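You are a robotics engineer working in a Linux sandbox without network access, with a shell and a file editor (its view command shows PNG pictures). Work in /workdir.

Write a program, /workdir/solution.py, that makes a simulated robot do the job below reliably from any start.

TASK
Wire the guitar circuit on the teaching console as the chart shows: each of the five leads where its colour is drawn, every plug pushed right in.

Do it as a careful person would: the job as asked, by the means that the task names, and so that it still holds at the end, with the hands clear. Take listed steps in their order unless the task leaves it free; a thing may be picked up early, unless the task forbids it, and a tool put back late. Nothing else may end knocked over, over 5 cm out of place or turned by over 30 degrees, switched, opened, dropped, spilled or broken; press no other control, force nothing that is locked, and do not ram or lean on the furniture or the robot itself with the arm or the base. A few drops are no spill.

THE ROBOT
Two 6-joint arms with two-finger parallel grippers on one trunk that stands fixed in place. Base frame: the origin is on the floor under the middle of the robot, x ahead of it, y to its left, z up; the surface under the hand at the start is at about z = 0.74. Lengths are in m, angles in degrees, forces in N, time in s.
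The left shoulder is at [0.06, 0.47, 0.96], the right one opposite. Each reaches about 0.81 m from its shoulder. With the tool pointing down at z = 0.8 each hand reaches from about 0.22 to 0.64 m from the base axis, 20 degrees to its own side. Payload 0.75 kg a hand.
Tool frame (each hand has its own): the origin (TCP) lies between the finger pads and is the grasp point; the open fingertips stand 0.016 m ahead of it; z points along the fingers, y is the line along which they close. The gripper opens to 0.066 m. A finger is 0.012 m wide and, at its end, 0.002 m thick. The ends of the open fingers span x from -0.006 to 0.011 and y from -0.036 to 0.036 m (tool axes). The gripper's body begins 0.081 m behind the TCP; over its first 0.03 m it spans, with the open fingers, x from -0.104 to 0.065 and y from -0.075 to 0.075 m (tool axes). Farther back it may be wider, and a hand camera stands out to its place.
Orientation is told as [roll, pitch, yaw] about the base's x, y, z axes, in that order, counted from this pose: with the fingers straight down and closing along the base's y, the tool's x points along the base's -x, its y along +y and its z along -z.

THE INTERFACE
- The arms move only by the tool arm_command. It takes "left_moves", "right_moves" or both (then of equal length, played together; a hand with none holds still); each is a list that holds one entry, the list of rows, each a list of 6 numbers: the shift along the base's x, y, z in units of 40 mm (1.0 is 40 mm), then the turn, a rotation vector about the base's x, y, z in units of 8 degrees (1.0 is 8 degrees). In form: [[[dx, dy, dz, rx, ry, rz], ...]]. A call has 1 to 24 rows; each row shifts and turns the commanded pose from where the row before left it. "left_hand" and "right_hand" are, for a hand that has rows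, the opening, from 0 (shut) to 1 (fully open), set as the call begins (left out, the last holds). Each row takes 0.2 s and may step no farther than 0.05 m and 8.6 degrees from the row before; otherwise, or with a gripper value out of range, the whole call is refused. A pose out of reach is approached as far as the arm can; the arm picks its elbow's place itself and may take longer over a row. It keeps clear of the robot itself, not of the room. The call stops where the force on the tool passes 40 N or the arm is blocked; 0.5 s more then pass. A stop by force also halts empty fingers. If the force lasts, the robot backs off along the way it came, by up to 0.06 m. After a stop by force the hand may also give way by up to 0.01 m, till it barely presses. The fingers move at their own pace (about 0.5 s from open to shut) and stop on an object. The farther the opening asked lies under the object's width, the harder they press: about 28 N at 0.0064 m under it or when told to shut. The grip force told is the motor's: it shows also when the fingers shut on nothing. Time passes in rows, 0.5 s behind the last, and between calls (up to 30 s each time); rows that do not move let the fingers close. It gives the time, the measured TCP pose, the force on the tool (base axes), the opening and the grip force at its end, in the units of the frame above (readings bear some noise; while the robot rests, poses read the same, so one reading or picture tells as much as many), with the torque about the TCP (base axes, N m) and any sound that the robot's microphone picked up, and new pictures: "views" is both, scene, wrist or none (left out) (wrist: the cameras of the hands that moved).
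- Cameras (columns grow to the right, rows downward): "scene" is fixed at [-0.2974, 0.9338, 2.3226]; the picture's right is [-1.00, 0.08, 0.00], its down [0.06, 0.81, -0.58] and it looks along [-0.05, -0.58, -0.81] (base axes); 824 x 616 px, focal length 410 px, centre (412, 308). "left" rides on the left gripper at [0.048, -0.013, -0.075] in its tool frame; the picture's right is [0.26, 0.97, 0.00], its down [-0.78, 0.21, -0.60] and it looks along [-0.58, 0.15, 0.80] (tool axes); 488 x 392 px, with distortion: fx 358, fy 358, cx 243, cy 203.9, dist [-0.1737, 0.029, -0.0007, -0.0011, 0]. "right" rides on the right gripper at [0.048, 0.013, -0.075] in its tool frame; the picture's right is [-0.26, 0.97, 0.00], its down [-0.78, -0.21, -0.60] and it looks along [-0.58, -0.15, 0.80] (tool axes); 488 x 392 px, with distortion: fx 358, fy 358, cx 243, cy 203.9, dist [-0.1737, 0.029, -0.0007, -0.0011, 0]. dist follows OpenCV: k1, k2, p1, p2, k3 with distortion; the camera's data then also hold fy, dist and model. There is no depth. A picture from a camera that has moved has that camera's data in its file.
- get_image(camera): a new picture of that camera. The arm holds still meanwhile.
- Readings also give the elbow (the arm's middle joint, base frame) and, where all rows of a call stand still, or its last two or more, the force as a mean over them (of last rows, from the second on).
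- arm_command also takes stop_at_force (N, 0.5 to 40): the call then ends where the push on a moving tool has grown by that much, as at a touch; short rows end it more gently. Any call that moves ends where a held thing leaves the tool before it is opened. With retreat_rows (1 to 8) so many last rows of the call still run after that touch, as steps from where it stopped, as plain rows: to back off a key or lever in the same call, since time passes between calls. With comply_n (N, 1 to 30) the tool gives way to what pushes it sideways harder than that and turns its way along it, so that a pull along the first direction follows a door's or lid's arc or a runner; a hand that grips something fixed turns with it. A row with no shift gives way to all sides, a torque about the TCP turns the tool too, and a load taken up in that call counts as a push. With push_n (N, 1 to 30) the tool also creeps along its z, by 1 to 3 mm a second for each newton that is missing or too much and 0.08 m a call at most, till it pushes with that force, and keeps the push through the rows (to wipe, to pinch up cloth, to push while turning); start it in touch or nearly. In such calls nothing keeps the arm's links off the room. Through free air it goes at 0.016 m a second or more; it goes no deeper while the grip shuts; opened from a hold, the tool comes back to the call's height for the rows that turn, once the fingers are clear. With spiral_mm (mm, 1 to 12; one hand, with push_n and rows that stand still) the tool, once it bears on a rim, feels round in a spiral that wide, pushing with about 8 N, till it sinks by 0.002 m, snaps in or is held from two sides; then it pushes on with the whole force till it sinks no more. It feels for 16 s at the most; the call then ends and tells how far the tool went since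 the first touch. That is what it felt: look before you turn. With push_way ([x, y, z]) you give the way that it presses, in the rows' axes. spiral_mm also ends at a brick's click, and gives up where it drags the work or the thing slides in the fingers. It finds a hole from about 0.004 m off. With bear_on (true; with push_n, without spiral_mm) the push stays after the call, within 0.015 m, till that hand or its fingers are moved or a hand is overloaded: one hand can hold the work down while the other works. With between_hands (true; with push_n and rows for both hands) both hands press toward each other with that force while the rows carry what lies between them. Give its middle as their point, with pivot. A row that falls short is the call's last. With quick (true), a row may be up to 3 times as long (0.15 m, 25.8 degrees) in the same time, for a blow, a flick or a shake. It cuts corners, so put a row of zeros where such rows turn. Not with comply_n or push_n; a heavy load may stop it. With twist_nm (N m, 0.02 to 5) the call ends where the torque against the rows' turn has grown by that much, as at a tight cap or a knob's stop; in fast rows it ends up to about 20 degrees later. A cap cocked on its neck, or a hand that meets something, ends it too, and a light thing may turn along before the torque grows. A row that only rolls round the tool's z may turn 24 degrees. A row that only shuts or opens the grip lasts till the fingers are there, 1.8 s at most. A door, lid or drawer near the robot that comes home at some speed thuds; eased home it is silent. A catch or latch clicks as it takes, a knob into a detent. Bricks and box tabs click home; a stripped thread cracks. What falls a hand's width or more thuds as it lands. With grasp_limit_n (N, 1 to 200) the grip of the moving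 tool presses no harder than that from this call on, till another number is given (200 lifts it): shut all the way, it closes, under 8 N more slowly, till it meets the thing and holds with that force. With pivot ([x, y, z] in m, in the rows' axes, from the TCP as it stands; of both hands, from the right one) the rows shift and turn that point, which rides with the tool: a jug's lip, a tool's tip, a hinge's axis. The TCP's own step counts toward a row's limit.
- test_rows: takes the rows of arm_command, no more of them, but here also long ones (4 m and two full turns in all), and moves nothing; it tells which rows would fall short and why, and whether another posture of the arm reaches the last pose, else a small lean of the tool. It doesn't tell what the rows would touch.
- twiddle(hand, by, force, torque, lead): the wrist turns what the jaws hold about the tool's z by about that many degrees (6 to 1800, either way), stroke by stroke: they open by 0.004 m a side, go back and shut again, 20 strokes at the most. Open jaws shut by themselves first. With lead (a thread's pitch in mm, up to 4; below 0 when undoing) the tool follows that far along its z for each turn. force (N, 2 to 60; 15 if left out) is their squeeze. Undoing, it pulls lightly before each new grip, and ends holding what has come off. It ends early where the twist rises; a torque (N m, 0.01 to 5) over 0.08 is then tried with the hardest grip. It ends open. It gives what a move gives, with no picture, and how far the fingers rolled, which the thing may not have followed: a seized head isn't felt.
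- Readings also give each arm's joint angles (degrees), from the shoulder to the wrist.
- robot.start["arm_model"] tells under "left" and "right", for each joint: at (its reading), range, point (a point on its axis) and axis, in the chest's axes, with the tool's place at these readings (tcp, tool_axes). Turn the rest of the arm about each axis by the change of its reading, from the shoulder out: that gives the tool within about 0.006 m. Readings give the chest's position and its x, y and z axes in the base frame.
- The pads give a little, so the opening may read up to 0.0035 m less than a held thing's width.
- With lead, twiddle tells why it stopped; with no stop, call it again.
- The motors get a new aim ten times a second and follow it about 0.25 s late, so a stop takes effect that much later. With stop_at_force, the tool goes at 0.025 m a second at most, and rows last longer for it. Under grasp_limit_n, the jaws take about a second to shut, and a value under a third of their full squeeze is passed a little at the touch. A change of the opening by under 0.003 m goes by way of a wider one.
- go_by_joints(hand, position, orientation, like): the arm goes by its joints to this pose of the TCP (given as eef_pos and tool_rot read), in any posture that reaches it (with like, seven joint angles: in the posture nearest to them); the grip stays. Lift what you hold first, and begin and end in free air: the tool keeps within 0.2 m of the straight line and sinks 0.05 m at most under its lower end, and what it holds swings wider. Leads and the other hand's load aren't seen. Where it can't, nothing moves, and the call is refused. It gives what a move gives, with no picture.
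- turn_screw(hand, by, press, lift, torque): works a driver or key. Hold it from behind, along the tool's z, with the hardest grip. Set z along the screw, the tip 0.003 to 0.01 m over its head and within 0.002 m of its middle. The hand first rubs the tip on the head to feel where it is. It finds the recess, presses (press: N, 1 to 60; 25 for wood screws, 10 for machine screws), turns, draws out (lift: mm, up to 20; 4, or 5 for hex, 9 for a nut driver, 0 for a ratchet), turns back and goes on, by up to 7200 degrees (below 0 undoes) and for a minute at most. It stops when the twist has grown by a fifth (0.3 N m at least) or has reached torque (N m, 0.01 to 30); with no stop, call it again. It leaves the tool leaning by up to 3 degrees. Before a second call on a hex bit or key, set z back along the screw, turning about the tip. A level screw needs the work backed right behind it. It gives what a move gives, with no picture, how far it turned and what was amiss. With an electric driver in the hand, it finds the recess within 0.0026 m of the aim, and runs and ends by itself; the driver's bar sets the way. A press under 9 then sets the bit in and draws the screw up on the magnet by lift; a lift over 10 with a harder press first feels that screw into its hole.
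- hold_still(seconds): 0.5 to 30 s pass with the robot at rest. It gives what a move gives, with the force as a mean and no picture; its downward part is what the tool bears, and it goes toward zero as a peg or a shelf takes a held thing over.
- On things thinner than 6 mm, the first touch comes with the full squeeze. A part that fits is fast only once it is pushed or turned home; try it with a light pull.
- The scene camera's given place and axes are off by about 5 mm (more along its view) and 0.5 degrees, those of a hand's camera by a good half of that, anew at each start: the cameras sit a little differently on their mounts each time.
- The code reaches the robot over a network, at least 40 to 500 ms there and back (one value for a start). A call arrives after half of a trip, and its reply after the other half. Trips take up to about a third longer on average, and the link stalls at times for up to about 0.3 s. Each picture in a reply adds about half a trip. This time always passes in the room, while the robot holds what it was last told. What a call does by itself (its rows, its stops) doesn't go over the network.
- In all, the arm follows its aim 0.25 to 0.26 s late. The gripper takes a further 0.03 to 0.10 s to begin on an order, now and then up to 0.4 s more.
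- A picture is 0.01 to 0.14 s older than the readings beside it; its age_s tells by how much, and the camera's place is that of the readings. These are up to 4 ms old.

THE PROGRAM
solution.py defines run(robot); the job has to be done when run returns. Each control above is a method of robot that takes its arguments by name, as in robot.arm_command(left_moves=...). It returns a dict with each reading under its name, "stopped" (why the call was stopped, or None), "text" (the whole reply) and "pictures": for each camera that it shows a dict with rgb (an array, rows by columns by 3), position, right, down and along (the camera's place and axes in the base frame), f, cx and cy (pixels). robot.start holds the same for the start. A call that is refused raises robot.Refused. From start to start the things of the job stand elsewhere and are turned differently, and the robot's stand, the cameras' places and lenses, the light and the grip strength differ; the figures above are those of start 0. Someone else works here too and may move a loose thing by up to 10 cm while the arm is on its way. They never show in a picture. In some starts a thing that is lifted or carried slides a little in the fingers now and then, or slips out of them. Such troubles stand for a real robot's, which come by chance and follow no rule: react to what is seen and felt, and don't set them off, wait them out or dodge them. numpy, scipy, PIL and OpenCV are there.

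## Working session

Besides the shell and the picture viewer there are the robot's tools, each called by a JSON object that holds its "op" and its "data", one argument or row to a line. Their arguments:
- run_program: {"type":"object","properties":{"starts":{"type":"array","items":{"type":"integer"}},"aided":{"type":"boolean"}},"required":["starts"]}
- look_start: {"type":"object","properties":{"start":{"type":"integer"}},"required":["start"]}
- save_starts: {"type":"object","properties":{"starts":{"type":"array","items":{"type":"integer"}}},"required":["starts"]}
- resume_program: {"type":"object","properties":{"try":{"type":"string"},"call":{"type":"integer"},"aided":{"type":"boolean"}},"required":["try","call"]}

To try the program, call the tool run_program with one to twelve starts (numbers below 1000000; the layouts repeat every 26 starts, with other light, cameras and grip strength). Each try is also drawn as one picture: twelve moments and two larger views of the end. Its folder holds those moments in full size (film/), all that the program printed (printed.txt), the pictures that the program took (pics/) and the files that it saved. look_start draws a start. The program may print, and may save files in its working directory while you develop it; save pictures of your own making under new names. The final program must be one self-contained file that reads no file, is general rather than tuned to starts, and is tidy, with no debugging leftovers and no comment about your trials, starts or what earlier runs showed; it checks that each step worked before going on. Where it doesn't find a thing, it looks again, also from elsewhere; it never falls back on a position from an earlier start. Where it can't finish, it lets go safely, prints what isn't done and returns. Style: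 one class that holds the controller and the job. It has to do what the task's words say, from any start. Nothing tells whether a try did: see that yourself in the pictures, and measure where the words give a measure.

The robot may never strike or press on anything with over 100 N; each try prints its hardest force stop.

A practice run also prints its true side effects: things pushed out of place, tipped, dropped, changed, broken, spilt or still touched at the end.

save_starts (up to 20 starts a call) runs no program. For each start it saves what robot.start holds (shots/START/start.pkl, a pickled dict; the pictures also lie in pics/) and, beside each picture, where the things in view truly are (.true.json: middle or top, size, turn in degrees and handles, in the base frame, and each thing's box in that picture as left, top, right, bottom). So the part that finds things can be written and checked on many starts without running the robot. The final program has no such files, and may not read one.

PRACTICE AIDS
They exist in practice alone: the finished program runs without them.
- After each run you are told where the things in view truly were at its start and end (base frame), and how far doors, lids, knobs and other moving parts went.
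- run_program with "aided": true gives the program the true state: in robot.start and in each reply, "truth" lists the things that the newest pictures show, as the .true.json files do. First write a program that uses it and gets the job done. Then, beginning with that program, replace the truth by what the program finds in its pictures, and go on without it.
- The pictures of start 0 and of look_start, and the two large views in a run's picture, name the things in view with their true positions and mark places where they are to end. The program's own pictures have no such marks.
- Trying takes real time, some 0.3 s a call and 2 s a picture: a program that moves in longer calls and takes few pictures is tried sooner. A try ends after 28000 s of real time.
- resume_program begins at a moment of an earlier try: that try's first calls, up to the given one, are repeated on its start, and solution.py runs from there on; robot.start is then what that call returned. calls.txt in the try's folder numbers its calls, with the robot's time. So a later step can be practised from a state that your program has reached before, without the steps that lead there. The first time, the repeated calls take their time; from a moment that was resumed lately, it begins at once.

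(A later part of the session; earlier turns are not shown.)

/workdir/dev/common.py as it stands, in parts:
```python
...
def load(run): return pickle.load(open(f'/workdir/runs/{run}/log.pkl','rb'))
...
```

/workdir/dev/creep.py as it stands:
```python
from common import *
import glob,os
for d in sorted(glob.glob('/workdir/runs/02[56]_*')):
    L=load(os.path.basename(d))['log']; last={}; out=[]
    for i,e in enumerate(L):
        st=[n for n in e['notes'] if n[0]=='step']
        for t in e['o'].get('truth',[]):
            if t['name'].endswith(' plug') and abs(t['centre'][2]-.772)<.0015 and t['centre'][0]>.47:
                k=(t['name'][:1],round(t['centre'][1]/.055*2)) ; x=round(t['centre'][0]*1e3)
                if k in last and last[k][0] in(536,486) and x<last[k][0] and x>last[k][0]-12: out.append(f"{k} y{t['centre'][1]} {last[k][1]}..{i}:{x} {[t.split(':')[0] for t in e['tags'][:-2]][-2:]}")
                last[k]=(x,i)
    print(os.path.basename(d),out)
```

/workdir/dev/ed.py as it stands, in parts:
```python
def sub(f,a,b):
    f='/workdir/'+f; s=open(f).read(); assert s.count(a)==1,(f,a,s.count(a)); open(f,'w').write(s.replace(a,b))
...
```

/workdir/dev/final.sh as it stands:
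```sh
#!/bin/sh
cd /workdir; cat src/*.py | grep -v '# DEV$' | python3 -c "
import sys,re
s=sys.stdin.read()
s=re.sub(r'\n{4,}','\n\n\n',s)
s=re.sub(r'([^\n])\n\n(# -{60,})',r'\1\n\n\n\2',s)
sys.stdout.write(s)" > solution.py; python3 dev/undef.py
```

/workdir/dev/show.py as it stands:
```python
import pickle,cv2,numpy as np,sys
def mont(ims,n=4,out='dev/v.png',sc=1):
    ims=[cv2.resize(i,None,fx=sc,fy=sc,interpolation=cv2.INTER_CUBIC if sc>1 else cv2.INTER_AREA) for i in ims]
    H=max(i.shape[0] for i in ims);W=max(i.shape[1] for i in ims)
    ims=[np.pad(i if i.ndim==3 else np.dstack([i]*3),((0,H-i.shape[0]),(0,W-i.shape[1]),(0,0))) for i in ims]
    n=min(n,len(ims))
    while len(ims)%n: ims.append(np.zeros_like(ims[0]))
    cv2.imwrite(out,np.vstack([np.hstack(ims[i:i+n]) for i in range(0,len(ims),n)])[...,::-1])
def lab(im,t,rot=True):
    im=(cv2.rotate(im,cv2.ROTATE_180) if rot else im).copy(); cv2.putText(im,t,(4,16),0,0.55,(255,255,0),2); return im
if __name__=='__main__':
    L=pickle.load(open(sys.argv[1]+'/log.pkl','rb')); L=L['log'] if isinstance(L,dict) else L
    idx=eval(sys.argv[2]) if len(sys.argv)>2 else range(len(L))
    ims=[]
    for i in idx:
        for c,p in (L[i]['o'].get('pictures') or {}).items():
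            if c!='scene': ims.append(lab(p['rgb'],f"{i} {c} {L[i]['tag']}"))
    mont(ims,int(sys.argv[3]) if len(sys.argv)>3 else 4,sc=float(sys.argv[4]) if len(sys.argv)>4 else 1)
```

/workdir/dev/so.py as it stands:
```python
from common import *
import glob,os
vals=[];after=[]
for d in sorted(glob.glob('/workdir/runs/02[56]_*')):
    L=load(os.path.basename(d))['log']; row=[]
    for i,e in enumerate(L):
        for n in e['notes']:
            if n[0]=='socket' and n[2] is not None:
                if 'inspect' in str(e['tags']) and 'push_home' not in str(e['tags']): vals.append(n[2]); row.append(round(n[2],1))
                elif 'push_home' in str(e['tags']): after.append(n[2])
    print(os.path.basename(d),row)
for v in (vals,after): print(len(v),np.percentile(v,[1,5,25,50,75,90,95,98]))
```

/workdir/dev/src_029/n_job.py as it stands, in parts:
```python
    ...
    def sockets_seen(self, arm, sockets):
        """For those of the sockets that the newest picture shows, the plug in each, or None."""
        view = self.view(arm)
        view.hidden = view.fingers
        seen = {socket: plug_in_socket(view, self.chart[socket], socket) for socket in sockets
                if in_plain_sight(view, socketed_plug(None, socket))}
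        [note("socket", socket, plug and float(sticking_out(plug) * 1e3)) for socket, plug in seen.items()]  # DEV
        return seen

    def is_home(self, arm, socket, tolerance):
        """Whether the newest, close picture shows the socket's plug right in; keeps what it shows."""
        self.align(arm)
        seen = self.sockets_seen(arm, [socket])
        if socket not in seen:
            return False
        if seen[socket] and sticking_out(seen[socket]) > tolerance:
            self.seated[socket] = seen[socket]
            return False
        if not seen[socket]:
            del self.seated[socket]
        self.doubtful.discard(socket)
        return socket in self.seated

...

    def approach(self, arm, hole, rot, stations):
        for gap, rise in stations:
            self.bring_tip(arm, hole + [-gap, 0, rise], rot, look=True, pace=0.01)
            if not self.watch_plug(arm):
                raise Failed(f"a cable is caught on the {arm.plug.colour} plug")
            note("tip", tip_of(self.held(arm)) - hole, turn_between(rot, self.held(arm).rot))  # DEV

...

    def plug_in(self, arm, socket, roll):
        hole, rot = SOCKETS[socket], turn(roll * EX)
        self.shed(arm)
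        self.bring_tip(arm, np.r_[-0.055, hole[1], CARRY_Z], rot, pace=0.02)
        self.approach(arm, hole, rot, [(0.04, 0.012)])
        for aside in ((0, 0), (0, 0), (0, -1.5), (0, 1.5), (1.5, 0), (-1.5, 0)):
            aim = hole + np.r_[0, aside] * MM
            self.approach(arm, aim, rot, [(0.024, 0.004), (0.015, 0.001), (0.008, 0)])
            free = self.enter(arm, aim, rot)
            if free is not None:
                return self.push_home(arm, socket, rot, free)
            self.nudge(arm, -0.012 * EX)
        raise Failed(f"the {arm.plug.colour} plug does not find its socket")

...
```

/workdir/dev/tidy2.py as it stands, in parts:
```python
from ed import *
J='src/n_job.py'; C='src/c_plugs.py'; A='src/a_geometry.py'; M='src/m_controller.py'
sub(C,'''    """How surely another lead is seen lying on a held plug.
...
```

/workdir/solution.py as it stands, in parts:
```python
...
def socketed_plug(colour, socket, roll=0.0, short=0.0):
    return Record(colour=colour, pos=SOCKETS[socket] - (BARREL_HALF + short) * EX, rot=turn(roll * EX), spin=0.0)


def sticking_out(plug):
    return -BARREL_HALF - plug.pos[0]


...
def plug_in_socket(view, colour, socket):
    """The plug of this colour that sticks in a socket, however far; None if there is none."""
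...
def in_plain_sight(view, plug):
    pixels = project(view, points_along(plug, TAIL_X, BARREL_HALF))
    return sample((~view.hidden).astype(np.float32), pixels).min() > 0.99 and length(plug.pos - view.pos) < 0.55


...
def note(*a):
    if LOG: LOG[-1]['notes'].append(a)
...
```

{"op": "run_program", "data": {
  "starts": [159,161,185,187,211,213,237,239,263,265],
  "aided": true
}}

```text
start 159: the program ran to its end; ended at 1078 s after 593 calls; force stops 0; side effects: none; picture: runs/030_start159/film.png
truly, at the start (base frame, m): red lead middle [0.272, -0.002, 0.744]; red plug middle [0.398, 0.057, 0.746], turned -74.0 degrees; red plug middle [0.399, 0.003, 0.746], turned -72.0 degrees; yellow lead middle [0.315, 0.234, 0.743]; yellow plug middle [0.443, 0.197, 0.746], turned -118.0 degrees; yellow plug middle [0.418, 0.149, 0.746], turned -118.0 degrees; blue lead middle [0.273, -0.071, 0.744]; blue plug middle [0.393, -0.043, 0.747], turned -94.0 degrees; blue plug middle [0.413, -0.093, 0.746], turned -89.0 degrees; green lead middle [0.276, -0.226, 0.744]; green plug middle [0.403, -0.263, 0.747], turned -115.0 degrees; green plug middle [0.38, -0.312, 0.746], turned -116.0 degrees; white lead middle [0.312, -0.2, 0.744]; white plug middle [0.436, -0.147, 0.746], turned -79.0 degrees; white plug middle [0.445, -0.2, 0.746], turned -80.0 degrees
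truly, at the end (base frame, m): red lead middle [0.456, 0.066, 0.763]; red plug middle [0.536, 0.187, 0.772], turned -89.0 degrees; red plug middle [0.536, 0.077, 0.772], turned -90.0 degrees; yellow lead middle [0.408, 0.078, 0.755]; yellow plug middle [0.536, 0.132, 0.772], turned -90.0 degrees; yellow plug middle [0.536, 0.023, 0.772], turned -90.0 degrees; blue lead middle [0.425, -0.103, 0.755]; blue plug middle [0.536, -0.033, 0.772], turned -90.0 degrees; green lead middle [0.413, -0.186, 0.758]; green plug middle [0.536, -0.088, 0.772], turned -90.0 degrees; white lead middle [0.413, -0.213, 0.755]; white plug middle [0.536, -0.307, 0.772], turned -90.0 degrees; knurled brass nut middle [0.485, 0.54, 0.745], turned -90.0 degrees; hand rest middle [0.482, 0.655, 0.745], turned 0.0 degrees
9 lY3 59 lY1 110 rW9 155 rW6 202 rB7 250 rG5 302 rG8 353 lR0 401 rR~ 419 lR2 494 rB~ 511 lB~ 513 lB4 527: Setback: the blue plug sits badly between the fingers.
536 rB4 | 10 1854

start 161: the program ran to its end; ended at 965 s after 534 calls; force stops 0; side effects: none; picture: runs/030_start161/film.png
truly, at the start (base frame, m): red lead middle [0.312, -0.081, 0.744]; red plug middle [0.438, -0.021, 0.746], turned -76.0 degrees; red plug middle [0.439, -0.074, 0.746], turned -73.0 degrees; yellow lead middle [0.295, 0.101, 0.743]; yellow plug middle [0.427, 0.083, 0.746], turned -110.0 degrees; yellow plug middle [0.409, 0.032, 0.746], turned -110.0 degrees; blue lead middle [0.274, -0.152, 0.744]; blue plug middle [0.397, -0.128, 0.747], turned -94.0 degrees; blue plug middle [0.412, -0.175, 0.746], turned -90.0 degrees; green lead middle [0.326, -0.407, 0.743]; green plug middle [0.444, -0.344, 0.746], turned -73.0 degrees; green plug middle [0.46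, -0.396, 0.746], turned -73.0 degrees; white lead middle [0.279, -0.238, 0.743]; white plug middle [0.411, -0.222, 0.746], turned -95.0 degrees; white plug middle [0.407, -0.276, 0.746], turned -95.0 degrees
truly, at the end (base frame, m): red lead middle [0.443, -0.019, 0.762]; red plug middle [0.536, -0.023, 0.772], turned -90.0 degrees; red plug middle [0.536, 0.087, 0.772], turned -90.0 degrees; yellow lead middle [0.407, -0.02, 0.756]; yellow plug middle [0.536, 0.032, 0.772], turned -90.0 degrees; yellow plug middle [0.536, -0.077, 0.772], turned -90.0 degrees; blue lead middle [0.427, -0.191, 0.759]; blue plug middle [0.536, -0.132, 0.772], turned -90.0 degrees; green lead middle [0.412, -0.266, 0.755]; green plug middle [0.536, -0.352, 0.772], turned -90.0 degrees; white lead middle [0.439, -0.31, 0.76]; white plug middle [0.536, -0.407, 0.772], turned -90.0 degrees; white plug middle [0.536, -0.243, 0.772], turned -90.0 degrees; knurled brass nut middle [0.485, 0.44, 0.745], turned -90.0 degrees; hand rest middle [0.482, 0.555, 0.745], turned 0.0 degrees
9 rY3 58 lY1 106 rG5 153 rG8 201 rW6 246 rB7 292 rR2 343 rW9 (353 shed) 395 rR~ 411 rB4 460 rR~ 479 lR0 | 10 1633

start 185: the program ran to its end; ended at 1170 s after 649 calls; force stops 1, the hardest at 40 N; side effects: none; picture: runs/030_start185/film.png
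truly, at the start (base frame, m): red lead middle [0.272, -0.002, 0.744]; red plug middle [0.398, 0.057, 0.746], turned -74.0 degrees; red plug middle [0.399, 0.003, 0.746], turned -72.0 degrees; yellow lead middle [0.315, 0.234, 0.743]; yellow plug middle [0.443, 0.197, 0.746], turned -118.0 degrees; yellow plug middle [0.418, 0.149, 0.746], turned -118.0 degrees; blue lead middle [0.273, -0.071, 0.744]; blue plug middle [0.393, -0.043, 0.747], turned -94.0 degrees; blue plug middle [0.413, -0.093, 0.746], turned -89.0 degrees; green lead middle [0.276, -0.226, 0.744]; green plug middle [0.403, -0.263, 0.747], turned -115.0 degrees; green plug middle [0.38, -0.312, 0.746], turned -116.0 degrees; white lead middle [0.312, -0.2, 0.744]; white plug middle [0.436, -0.147, 0.746], turned -79.0 degrees; white plug middle [0.445, -0.2, 0.746], turned -80.0 degrees
truly, at the end (base frame, m): red lead middle [0.409, 0.12, 0.759]; red plug middle [0.536, 0.187, 0.772], turned -90.0 degrees; red plug middle [0.536, 0.078, 0.772], turned -90.0 degrees; yellow lead middle [0.41, 0.094, 0.756]; yellow plug middle [0.536, 0.133, 0.772], turned -90.0 degrees; yellow plug middle [0.536, 0.022, 0.772], turned -90.0 degrees; blue lead middle [0.412, -0.108, 0.756]; blue plug middle [0.536, -0.033, 0.772], turned -90.0 degrees; blue plug middle [0.536, -0.197, 0.772], turned -90.0 degrees; green lead middle [0.413, -0.185, 0.759]; green plug middle [0.536, -0.088, 0.772], turned -90.0 degrees; white lead middle [0.413, -0.211, 0.756]; white plug middle [0.536, -0.142, 0.772], turned -90.0 degrees; knurled brass nut middle [0.485, 0.54, 0.745], turned -90.0 degrees; hand rest middle [0.482, 0.655, 0.745], turned 0.0 degrees
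9 lY3 56: Setback: the yellow plug is not seen right in.
82 lY1 137 rW9 183 rW6 229 rB7 276 rG5 327 rG8 379 rB4 429 lR0 478 rR~ 496 lR~ 511 lR2 | 10 1873

start 187: the program ran to its end; ended at 1006 s after 595 calls; force stops 0; side effects: none; picture: runs/030_start187/film.png
truly, at the start (base frame, m): red lead middle [0.312, -0.081, 0.744]; red plug middle [0.438, -0.021, 0.746], turned -76.0 degrees; red plug middle [0.439, -0.074, 0.746], turned -73.0 degrees; yellow lead middle [0.295, 0.101, 0.743]; yellow plug middle [0.427, 0.083, 0.746], turned -110.0 degrees; yellow plug middle [0.409, 0.032, 0.746], turned -110.0 degrees; blue lead middle [0.274, -0.152, 0.744]; blue plug middle [0.397, -0.128, 0.747], turned -94.0 degrees; blue plug middle [0.412, -0.175, 0.746], turned -90.0 degrees; green lead middle [0.326, -0.407, 0.743]; green plug middle [0.444, -0.344, 0.746], turned -73.0 degrees; green plug middle [0.46, -0.396, 0.746], turned -73.0 degrees; white lead middle [0.279, -0.238, 0.743]; white plug middle [0.411, -0.222, 0.746], turned -95.0 degrees; white plug middle [0.407, -0.276, 0.746], turned -95.0 degrees
truly, at the end (base frame, m): red lead middle [0.475, -0.038, 0.768]; red plug middle [0.536, -0.023, 0.772], turned -90.0 degrees; red plug middle [0.536, 0.087, 0.772], turned -89.0 degrees; yellow lead middle [0.407, -0.02, 0.757]; yellow plug middle [0.536, 0.033, 0.772], turned -90.0 degrees; yellow plug middle [0.536, -0.077, 0.772], turned -90.0 degrees; blue lead middle [0.412, -0.213, 0.756]; blue plug middle [0.536, -0.132, 0.772], turned -90.0 degrees; blue plug middle [0.536, -0.297, 0.772], turned -90.0 degrees; green lead middle [0.415, -0.29, 0.756]; green plug middle [0.536, -0.188, 0.772], turned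 -90.0 degrees; green plug middle [0.536, -0.353, 0.772], turned -90.0 degrees; white lead middle [0.412, -0.317, 0.757]; white plug middle [0.536, -0.242, 0.772], turned -90.0 degrees; white plug middle [0.536, -0.407, 0.772], turned -90.0 degrees; knurled brass nut middle [0.485, 0.44, 0.745], turned -90.0 degrees
9 lY3 71 lY1 81: Setback: the yellow plug sits badly between the fingers.
89 rY1 136 rG5 181 rG8 229 rW9 276 rB7 325 rR2 373 rW6 420 rR~ 439 lR0 488 rB4 | 10 1695

start 211: the program ran to its end; ended at 1214 s after 552 calls; force stops 0; side effects: none; picture: runs/030_start211/film.png
truly, at the start (base frame, m): red lead middle [0.272, -0.002, 0.744]; red plug middle [0.398, 0.057, 0.746], turned -74.0 degrees; red plug middle [0.399, 0.003, 0.746], turned -72.0 degrees; yellow lead middle [0.315, 0.234, 0.743]; yellow plug middle [0.443, 0.197, 0.746], turned -118.0 degrees; yellow plug middle [0.418, 0.149, 0.746], turned -118.0 degrees; blue lead middle [0.273, -0.071, 0.744]; blue plug middle [0.393, -0.043, 0.747], turned -94.0 degrees; blue plug middle [0.413, -0.093, 0.746], turned -89.0 degrees; green lead middle [0.276, -0.226, 0.744]; green plug middle [0.403, -0.263, 0.747], turned -115.0 degrees; green plug middle [0.38, -0.312, 0.746], turned -116.0 degrees; white lead middle [0.312, -0.2, 0.744]; white plug middle [0.436, -0.147, 0.746], turned -79.0 degrees; white plug middle [0.445, -0.2, 0.746], turned -80.0 degrees
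truly, at the end (base frame, m): red lead middle [0.407, 0.128, 0.759]; red plug middle [0.536, 0.187, 0.772], turned -90.0 degrees; red plug middle [0.536, 0.077, 0.772], turned -90.0 degrees; yellow lead middle [0.413, 0.099, 0.757]; yellow plug middle [0.536, 0.133, 0.772], turned -90.0 degrees; yellow plug middle [0.536, 0.023, 0.772], turned -90.0 degrees; blue lead middle [0.412, -0.109, 0.756]; blue plug middle [0.536, -0.032, 0.772], turned -90.0 degrees; blue plug middle [0.536, -0.197, 0.772], turned -90.0 degrees; green lead middle [0.415, -0.187, 0.76]; green plug middle [0.536, -0.088, 0.772], turned -90.0 degrees; green plug middle [0.536, -0.252, 0.772], turned -91.0 degrees; white lead middle [0.412, -0.216, 0.755]; white plug middle [0.536, -0.142, 0.772], turned -90.0 degrees; white plug middle [0.536, -0.307, 0.772], turned -90.0 degrees; knurled brass nut middle [0.485, 0.54, 0.745], turned -90.0 degrees
9 lY3 57 lY1 104 rW9 149 rW6 195 rB7 242 rG5 294 rG8 306: Setback: the green plug sits badly between the fingers.
314 rB4 364 lR0 412 rR~ 430 lR2 479 rG~ 494 rG8 | 10 1744

start 213: the program ran to its end; ended at 1409 s after 615 calls; force stops 0; side effects: none; picture: runs/030_start213/film.png
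truly, at the start (base frame, m): red lead middle [0.312, -0.081, 0.744]; red plug middle [0.438, -0.021, 0.746], turned -76.0 degrees; red plug middle [0.439, -0.074, 0.746], turned -73.0 degrees; yellow lead middle [0.295, 0.101, 0.743]; yellow plug middle [0.427, 0.083, 0.746], turned -110.0 degrees; yellow plug middle [0.409, 0.032, 0.746], turned -110.0 degrees; blue lead middle [0.274, -0.152, 0.744]; blue plug middle [0.397, -0.128, 0.747], turned -94.0 degrees; blue plug middle [0.412, -0.175, 0.746], turned -90.0 degrees; green lead middle [0.326, -0.407, 0.743]; green plug middle [0.444, -0.344, 0.746], turned -73.0 degrees; green plug middle [0.46, -0.396, 0.746], turned -73.0 degrees; white lead middle [0.279, -0.238, 0.743]; white plug middle [0.411, -0.222, 0.746], turned -95.0 degrees; white plug middle [0.407, -0.276, 0.746], turned -95.0 degrees
truly, at the end (base frame, m): red lead middle [0.482, -0.042, 0.77]; red plug middle [0.536, -0.023, 0.772], turned -90.0 degrees; red plug middle [0.536, 0.087, 0.772], turned -89.0 degrees; yellow lead middle [0.41, -0.006, 0.76]; yellow plug middle [0.536, 0.032, 0.772], turned -90.0 degrees; yellow plug middle [0.536, -0.077, 0.772], turned -90.0 degrees; blue lead middle [0.413, -0.231, 0.76]; blue plug middle [0.536, -0.132, 0.772], turned -91.0 degrees; blue plug middle [0.536, -0.298, 0.772], turned -90.0 degrees; green lead middle [0.411, -0.268, 0.755]; green plug middle [0.536, -0.188, 0.772], turned -90.0 degrees; green plug middle [0.536, -0.352, 0.772], turned -90.0 degrees; white lead middle [0.431, -0.318, 0.759]; white plug middle [0.536, -0.407, 0.772], turned -91.0 degrees; white plug middle [0.536, -0.243, 0.772], turned -90.0 degrees; knurled brass nut middle [0.485, 0.44, 0.745], turned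 -90.0 degrees
9 lY3 19: Setback: the yellow plug slipped out.
24 rG5 69 rG8 119 rY3 167 lY1 217 rW6 263 rB7 311 rR2 362 rW9 373: Setback: the white plug slipped out.
376 rR~ 391 rW9 436: Setback: the white plug is not seen right in.
440 lR0 453: Setback: a cable is caught on the red plug.
460 lR0 (471 shed) (474 shed) 518 rB4 536 rB4 | 10 2029

start 237: the program ran to its end; ended at 1083 s after 577 calls; force stops 0; side effects: none; picture: runs/030_start237/film.png
truly, at the start (base frame, m): red lead middle [0.272, -0.002, 0.744]; red plug middle [0.398, 0.057, 0.746], turned -74.0 degrees; red plug middle [0.399, 0.004, 0.746], turned -72.0 degrees; yellow lead middle [0.314, 0.234, 0.743]; yellow plug middle [0.443, 0.197, 0.746], turned -118.0 degrees; yellow plug middle [0.418, 0.149, 0.746], turned -118.0 degrees; blue lead middle [0.273, -0.07, 0.744]; blue plug middle [0.393, -0.043, 0.747], turned -94.0 degrees; blue plug middle [0.413, -0.093, 0.746], turned -89.0 degrees; green lead middle [0.276, -0.226, 0.744]; green plug middle [0.403, -0.263, 0.747], turned -115.0 degrees; green plug middle [0.38, -0.311, 0.746], turned -116.0 degrees; white lead middle [0.312, -0.2, 0.744]; white plug middle [0.436, -0.147, 0.746], turned -79.0 degrees; white plug middle [0.445, -0.2, 0.746], turned -80.0 degrees
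truly, at the end (base frame, m): red lead middle [0.407, 0.132, 0.757]; red plug middle [0.536, 0.188, 0.772], turned -90.0 degrees; red plug middle [0.536, 0.078, 0.772], turned -89.0 degrees; yellow lead middle [0.415, 0.103, 0.757]; yellow plug middle [0.536, 0.133, 0.772], turned -90.0 degrees; yellow plug middle [0.536, 0.023, 0.772], turned -90.0 degrees; blue lead middle [0.412, -0.106, 0.756]; blue plug middle [0.536, -0.032, 0.772], turned -90.0 degrees; blue plug middle [0.536, -0.197, 0.772], turned -90.0 degrees; green lead middle [0.413, -0.183, 0.759]; green plug middle [0.536, -0.087, 0.772], turned -90.0 degrees; white lead middle [0.413, -0.21, 0.756]; white plug middle [0.536, -0.142, 0.772], turned -90.0 degrees; knurled brass nut middle [0.485, 0.54, 0.745], turned -90.0 degrees; hand rest middle [0.482, 0.655, 0.745], turned 0.0 degrees
9 lY3 58 lY1 106 rW9 153 rW6 199 rB7 249 rG5 300 rG8 352 rB4 404 lR0 452 rR~ 469 lR2 | 10 1731

start 239: the program ran to its end; ended at 1192 s after 547 calls; force stops 0; side effects: none; picture: runs/030_start239/film.png
truly, at the start (base frame, m): red lead middle [0.312, -0.081, 0.744]; red plug middle [0.438, -0.021, 0.746], turned -76.0 degrees; red plug middle [0.439, -0.074, 0.746], turned -73.0 degrees; yellow lead middle [0.295, 0.101, 0.743]; yellow plug middle [0.427, 0.083, 0.746], turned -110.0 degrees; yellow plug middle [0.409, 0.032, 0.746], turned -110.0 degrees; blue lead middle [0.274, -0.152, 0.744]; blue plug middle [0.397, -0.128, 0.747], turned -94.0 degrees; blue plug middle [0.412, -0.175, 0.746], turned -90.0 degrees; green lead middle [0.326, -0.407, 0.743]; green plug middle [0.444, -0.344, 0.746], turned -73.0 degrees; green plug middle [0.46, -0.396, 0.746], turned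 -73.0 degrees; white lead middle [0.279, -0.238, 0.743]; white plug middle [0.411, -0.222, 0.746], turned -95.0 degrees; white plug middle [0.407, -0.276, 0.746], turned -95.0 degrees
truly, at the end (base frame, m): red lead middle [0.478, -0.04, 0.769]; red plug middle [0.536, -0.023, 0.772], turned -90.0 degrees; red plug middle [0.536, 0.087, 0.772], turned -89.0 degrees; yellow lead middle [0.407, -0.023, 0.76]; yellow plug middle [0.536, 0.032, 0.772], turned -90.0 degrees; yellow plug middle [0.536, -0.077, 0.772], turned -91.0 degrees; blue lead middle [0.411, -0.215, 0.756]; blue plug middle [0.535, -0.132, 0.772], turned -90.0 degrees; blue plug middle [0.536, -0.297, 0.772], turned -90.0 degrees; green lead middle [0.415, -0.291, 0.756]; green plug middle [0.536, -0.353, 0.772], turned -90.0 degrees; white lead middle [0.412, -0.318, 0.757]; white plug middle [0.536, -0.407, 0.772], turned -90.0 degrees; knurled brass nut middle [0.485, 0.44, 0.745], turned -90.0 degrees; hand rest middle [0.482, 0.555, 0.745], turned 0.0 degrees
9 lY3 57 lY1 104 rG5 152 rG8 200 rW9 248 rB7 294 rW6 342 rR2 391 rR~ 409 lR0 463 rB4 466 rB4 | 10 1708

start 263: the program ran to its end; ended at 1147 s after 657 calls; force stops 1, the hardest at 41 N; side effects: none; picture: runs/030_start263/film.png
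truly, at the start (base frame, m): red lead middle [0.272, -0.002, 0.744]; red plug middle [0.398, 0.057, 0.746], turned -74.0 degrees; red plug middle [0.399, 0.003, 0.746], turned -72.0 degrees; yellow lead middle [0.315, 0.234, 0.743]; yellow plug middle [0.443, 0.197, 0.746], turned -118.0 degrees; yellow plug middle [0.418, 0.149, 0.746], turned -118.0 degrees; blue lead middle [0.273, -0.071, 0.744]; blue plug middle [0.393, -0.043, 0.747], turned -94.0 degrees; blue plug middle [0.413, -0.093, 0.746], turned -89.0 degrees; green lead middle [0.276, -0.226, 0.744]; green plug middle [0.403, -0.263, 0.747], turned -115.0 degrees; green plug middle [0.38, -0.312, 0.746], turned -116.0 degrees; white lead middle [0.312, -0.2, 0.744]; white plug middle [0.436, -0.147, 0.746], turned -79.0 degrees; white plug middle [0.445, -0.2, 0.746], turned -80.0 degrees
truly, at the end (base frame, m): red lead middle [0.418, 0.116, 0.76]; red plug middle [0.536, 0.187, 0.772], turned -90.0 degrees; red plug middle [0.536, 0.077, 0.772], turned -90.0 degrees; yellow lead middle [0.411, 0.089, 0.758]; yellow plug middle [0.536, 0.132, 0.772], turned -90.0 degrees; yellow plug middle [0.536, 0.022, 0.772], turned -90.0 degrees; blue lead middle [0.429, -0.09, 0.752]; blue plug middle [0.536, -0.033, 0.772], turned -90.0 degrees; blue plug middle [0.536, -0.197, 0.772], turned -90.0 degrees; green lead middle [0.415, -0.183, 0.758]; green plug middle [0.536, -0.087, 0.772], turned -91.0 degrees; green plug middle [0.536, -0.252, 0.772], turned -90.0 degrees; white lead middle [0.415, -0.209, 0.756]; white plug middle [0.536, -0.142, 0.772], turned -90.0 degrees; white plug middle [0.536, -0.307, 0.772], turned -90.0 degrees; hand rest middle [0.482, 0.655, 0.745], turned 0.0 degrees
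9 lY3 61 lY1 112 rW9 159 rW6 206 rB7 257 rG5 267: Setback: the right arm was stopped.
270 rG5 320 rG8 371 rB4 423 lR0 472: Setback: the red plug is not seen right in.
476 rR~ 492 rR~ 502: Setback: the fingers did not get a clean hold of the red plug.
508 lR~ 524 lR2 541 lR2 (552 shed) | 10 1911

start 265: the program ran to its end; ended at 998 s after 537 calls; force stops 0; side effects: none; picture: runs/030_start265/film.png
truly, at the start (base frame, m): red lead middle [0.312, -0.081, 0.744]; red plug middle [0.438, -0.021, 0.746], turned -76.0 degrees; red plug middle [0.439, -0.074, 0.746], turned -73.0 degrees; yellow lead middle [0.295, 0.101, 0.743]; yellow plug middle [0.427, 0.083, 0.746], turned -110.0 degrees; yellow plug middle [0.409, 0.032, 0.746], turned -110.0 degrees; blue lead middle [0.274, -0.152, 0.744]; blue plug middle [0.397, -0.128, 0.747], turned -94.0 degrees; blue plug middle [0.412, -0.175, 0.746], turned -90.0 degrees; green lead middle [0.326, -0.407, 0.743]; green plug middle [0.444, -0.344, 0.746], turned -73.0 degrees; green plug middle [0.46, -0.396, 0.746], turned -73.0 degrees; white lead middle [0.279, -0.238, 0.743]; white plug middle [0.411, -0.222, 0.746], turned -95.0 degrees; white plug middle [0.407, -0.276, 0.746], turned -95.0 degrees
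truly, at the end (base frame, m): red lead middle [0.419, 0.02, 0.759]; red plug middle [0.536, -0.022, 0.772], turned -90.0 degrees; red plug middle [0.536, 0.087, 0.772], turned -90.0 degrees; yellow lead middle [0.413, 0.003, 0.763]; yellow plug middle [0.536, 0.033, 0.772], turned -90.0 degrees; yellow plug middle [0.536, -0.077, 0.772], turned -90.0 degrees; blue lead middle [0.411, -0.216, 0.757]; blue plug middle [0.536, -0.132, 0.772], turned -90.0 degrees; blue plug middle [0.536, -0.297, 0.772], turned -90.0 degrees; green lead middle [0.412, -0.273, 0.754]; green plug middle [0.536, -0.187, 0.772], turned -90.0 degrees; green plug middle [0.536, -0.352, 0.772], turned -90.0 degrees; white lead middle [0.429, -0.327, 0.758]; white plug middle [0.536, -0.407, 0.772], turned -90.0 degrees; white plug middle [0.536, -0.243, 0.772], turned -90.0 degrees; knurled brass nut middle [0.485, 0.44, 0.745], turned -90.0 degrees
9 rY3 59 lY1 108 rG5 155 rG8 203 rW6 248 rB7 296 rR2 344 rB4 396 rR~ 415 rW9 464 lR0 479 lR0 | 10 1656
```

```bash
cd /workdir/dev; cat > c2.py <<'EOF'
from common import *
L=load('030_start239')['log']
for i,e in enumerate(L):
    if i<498: continue
    T=[t['centre'][0] for t in e['o'].get('truth',[]) if t['name']=='blue plug' and abs(t['centre'][1]+.132)<.01]
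    print(i,round(e['o']['time']),[t.split(':')[0] for t in e['tags'][:-2]][-2],T,e['o'].get('heard') or '',[(n[1],round(n[2],1)) for n in e['notes'] if n[0]=='socket' and n[2] is not None],end=' | ')
EOF
python3 c2.py; echo; sed -i 's/02\[56\]_/030_/' so.py creep.py; python3 so.py; python3 creep.py
```

```text
498 1084 push_home [0.524]  [] | 499 1085 push_home [0.524]  [] | 500 1086 push_home [0.525]  [] | 501 1088 push_home [0.526]  [] | 502 1089 push_home [0.528]  [] | 503 1090 push_home [0.528]  [] | 504 1092 push_home [0.532]  [] | 505 1093 push_home [0.533]  [] | 506 1095 push_home [0.536] snap [] | 507 1096 push_home [0.536]  [] | 508 1097 plug_in [0.535]  [] | 509 1100 let_go [0.535]  [] | 510 1102 let_go [0.535]  [(4, 0.5)] | 511 1106 park [0.535]  [] | 512 1110 travel [0.535]  [(0, 0.0)] | 513 1113 travel [0.535]  [(1, 0.6)] | 514 1117 park [0.535]  [] | 515 1121 travel [0.535]  [(2, 0.4)] | 516 1123 travel [0.535]  [(3, 0.8)] | 517 1126 inspect [0.535]  [] | 518 1128 inspect [0.535]  [] | 519 1130 inspect [0.535]  [] | 520 1132 inspect [0.535]  [] | 521 1133 push_home [0.535]  [] | 522 1134 push_home [0.535]  [] | 523 1136 push_home [0.535]  [] | 524 1137 push_home [0.535]  [] | 525 1138 push_home [0.535]  [] | 526 1140 push_home [0.535]  [] | 527 1141 push_home [0.535]  [] | 528 1142 push_home [0.535]  [] | 529 1144 push_home [0.535]  [] | 530 1145 push_home [0.535]  [] | 531 1147 inspect [0.535]  [] | 532 1149 let_go [0.535]  [] | 533 1151 let_go [0.535]  [(3, 0.6)] | 534 1154 travel [0.535]  [(4, 0.3)] | 535 1156 travel [0.535]  [(5, 0.0)] | 536 1159 travel [0.535]  [(6, -0.2)] | 537 1162 travel [0.535]  [(7, 0.0)] | 538 1164 travel [0.535]  [(8, 0.0)] | 539 1167 travel [0.535]  [(9, -0.1)] | 540 1171 park [0.535]  [] | 541 1175 travel [0.535]  [(0, 0.4)]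 | 542 1178 travel [0.535]  [(1, 0.6)] | 543 1182 park [0.535]  [] | 544 1186 travel [0.535]  [(2, 0.5)] | 545 1188 park [0.535]  [] | 546 1192 park [0.535]  [] | 
030_start159 [0.5, 0.1, -0.2, 0.7, -0.1, 0.0, 0.0, 0.1, -0.2, -0.1]
030_start161 [-0.0, 0.5, 0.6, 0.5, -0.0, 0.2, -0.2, 0.1, 0.2, -0.1]
030_start185 [13.5, -0.2, 0.1, -0.6, 0.5, -0.2, 0.2, -0.1, -0.1, -0.4, 2.0, 0.4, 0.1, -0.6, 0.7, -0.3, 0.2, -0.1, -0.0, -0.3, 0.1, 0.1, -0.6, 0.1]
030_start187 [0.2, 0.6, 0.1, 0.8, 0.3, 0.1, -0.3, 0.0, -0.1, -0.3, 0.5, 0.5, 0.0]
030_start211 [0.1, 0.1, -0.4, 0.6, -0.1, 0.1, -0.2, 0.1, 0.4, -0.1]
030_start213 [-0.4, 0.2, 0.8, -0.1, 0.1, -0.4, -0.0, -0.2, 0.1, 0.0, -0.2, 0.4]
030_start237 [-0.1, 0.1, -0.4, 0.5, 0.8, -0.3, -0.0, -0.1, -0.4, 0.9, 0.3, -0.0, -0.4, 0.6, 0.1, -0.2, -0.0, -0.0, -0.4]
030_start239 [0.0, 0.6, 0.4, 0.8, 0.3, 0.0, -0.2, 0.0, 0.0, -0.1, 0.4, 0.6, 0.5]
030_start263 [-0.3, 0.0, 0.4, 0.5, 0.8, -0.0, -0.2, -0.2, 0.1, -0.3, -0.0, 0.8, 0.5, 0.5, 0.5, -0.2, -0.1, -0.1, -0.1, -0.2, 0.0]
030_start265 [-0.1, 0.3, -0.0, 0.2, -0.2, -0.0, -0.2, 0.0, -0.1, -0.3]
142 [-0.6  -0.41 -0.14  0.02  0.33  0.58  0.76  0.85]
108 [-0.72 -0.5  -0.35 -0.22 -0.03  0.19  0.22  0.54]
030_start159 []
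030_start161 []
030_start185 ["('w', -11) y-0.307 287..288:535 ['lift', 'move']"]
030_start187 []
030_start211 []
030_start213 []
030_start237 ["('w', -11) y-0.307 260..261:535 ['lift', 'move']"]
030_start239 ["('b', -5) y-0.132 507..508:535 ['plug_in', 'push_home']"]
030_start263 ["('y', 1) y0.023 536..537:535 ['let_go', 'grip']"]
030_start265 []
```

```bash
cd /workdir/dev; python3 - <<'EOF'
from ed import *
J='src/n_job.py'
sub(J,'''        seen = {socket: plug_in_socket(view, self.chart[socket], socket) for socket in sockets
                if in_plain_sight(view, socketed_plug(None, socket))}
        [note("socket", socket, plug and float(sticking_out(plug) * 1e3)) for socket, plug in seen.items()]  # DEV
        return seen
''','''        return {socket: plug_in_socket(view, self.chart[socket], socket) for socket in sockets
                if in_plain_sight(view, socketed_plug(None, socket))}
''')
sub(J,'''        seen = self.sockets_seen(arm, [socket])
''','''        seen = self.sockets_seen(arm, [socket])
        note("socket", socket, seen.get(socket) and float(sticking_out(seen[socket]) * 1e3))  # DEV
''')
sub(J,'''    def approach(self, arm, hole, rot, stations):
''','''    def approach(self, arm, hole, rot, stations):
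        """Bring the tip to each station, a gap before the hole and a rise over it, and look there."""
''')
sub(J,'''    def plug_in(self, arm, socket, roll):
''','''    def plug_in(self, arm, socket, roll):
        """Carry the held plug to a socket and seat it; after a miss, aim again and then a little aside."""
''')
EOF
./final.sh; diff solution_029.py ../solution.py; cd ..; grep -n "print(\|open(\|import \|truth\|start [0-9]\|trial run\|^class " solution.py; awk 'length>120' solution.py | wc -l; tail -62 solution.py
```

```text
undefined set()
unused {'run'}
attr undefined set() meth unused {'__init__', 'wire'}
1372c1372
<         seen = {socket: plug_in_socket(view, self.chart[socket], socket) for socket in sockets
---
>         return {socket: plug_in_socket(view, self.chart[socket], socket) for socket in sockets
1374d1373
<         return seen
1658a1658
>         """Bring the tip to each station, a gap before the hole and a rise over it, and look there."""
1702a1703
>         """Carry the held plug to a socket and seat it; after a miss, aim again and then a little aside."""
8:from collections import Counter
9:from contextlib import suppress
10:from functools import lru_cache
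11:from itertools import product
12:from types import SimpleNamespace as Record
14:import cv2
15:import numpy as np
16:from scipy import ndimage
17:from scipy.sparse.csgraph import dijkstra
18:from scipy.spatial.transform import Rotation
1114:class Failed(Exception):
1140:class Wiring:
1817:                print(f"Setback: {trouble}.")
1825:            print("Not done: no lead is plugged in.")
1828:                print(f"Not done: the {colour} plug is not right in socket {socket + 1} from the left.")
0
                socket = min((socket for socket in self.chart if self.chart[socket] == arm.plug.colour),
                             key=lambda socket: socket in self.seated)
                self.lift(arm)
                self.lay_down(arm, self.free_place(arm, socket))
        try:
            if arm.plug or self.pose(arm)[0][2] < CONSOLE_TOP:
                self.let_go(arm)
        except TROUBLES:
            with suppress(Failed):
                self.send(arm, [[-0.2, 0, 0.5, 0, 0, 0]] * 4, **{f"{arm.name}_hand": 0.4})
            arm.aim, arm.plug = arm.q, None

    def work(self):
        """Do what is needed next; tells whether anything is left that can be done."""
        if not self.chart:
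            return self.setbacks < 3 and self.get_bearings()
        unchecked = self.doubtful or (len(self.seated) == len(SOCKETS) and self.seated.keys() - self.inspected)
        if unchecked:
            for socket in sorted(unchecked):
                self.inspect(socket)
            return True
        if len(self.seated) == len(SOCKETS):
            return False
        lookout = BENCH_LOOKOUTS[self.setbacks // 2 % len(BENCH_LOOKOUTS)]
        if not any(arm.informed for arm in self.arms):
            self.survey(min(self.arms, key=lambda arm: arm.parked), lookout)
        step = self.plan()
        for arm in self.arms:
            incomplete = len(self.loose) + len(self.seated) < len(SOCKETS)
            if not arm.informed and (incomplete or (step and step.arm is arm)):
                self.survey(arm, lookout)
                step = self.plan()
        if self.doubtful:
            return True
        if step is None:
            return self.search()
        self.take(step)
        return True

    def wire(self):
        """Do the whole job, and say what is not done."""
        for _ in range(MOST_STEPS):
            try:
                if not self.work():
                    break
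            except TROUBLES as trouble:
                print(f"Setback: {trouble}.")
                self.setbacks += 1
                for arm in self.arms:
                    self.recover(arm)
        for arm in self.arms:
            with suppress(Failed):
                self.park(arm)
        if not self.chart:
            print("Not done: no lead is plugged in.")
        for socket, colour in self.chart.items():
            if socket not in self.seated or socket in self.doubtful:
                print(f"Not done: the {colour} plug is not right in socket {socket + 1} from the left.")


def run(robot):
    Wiring(robot).wire()
```

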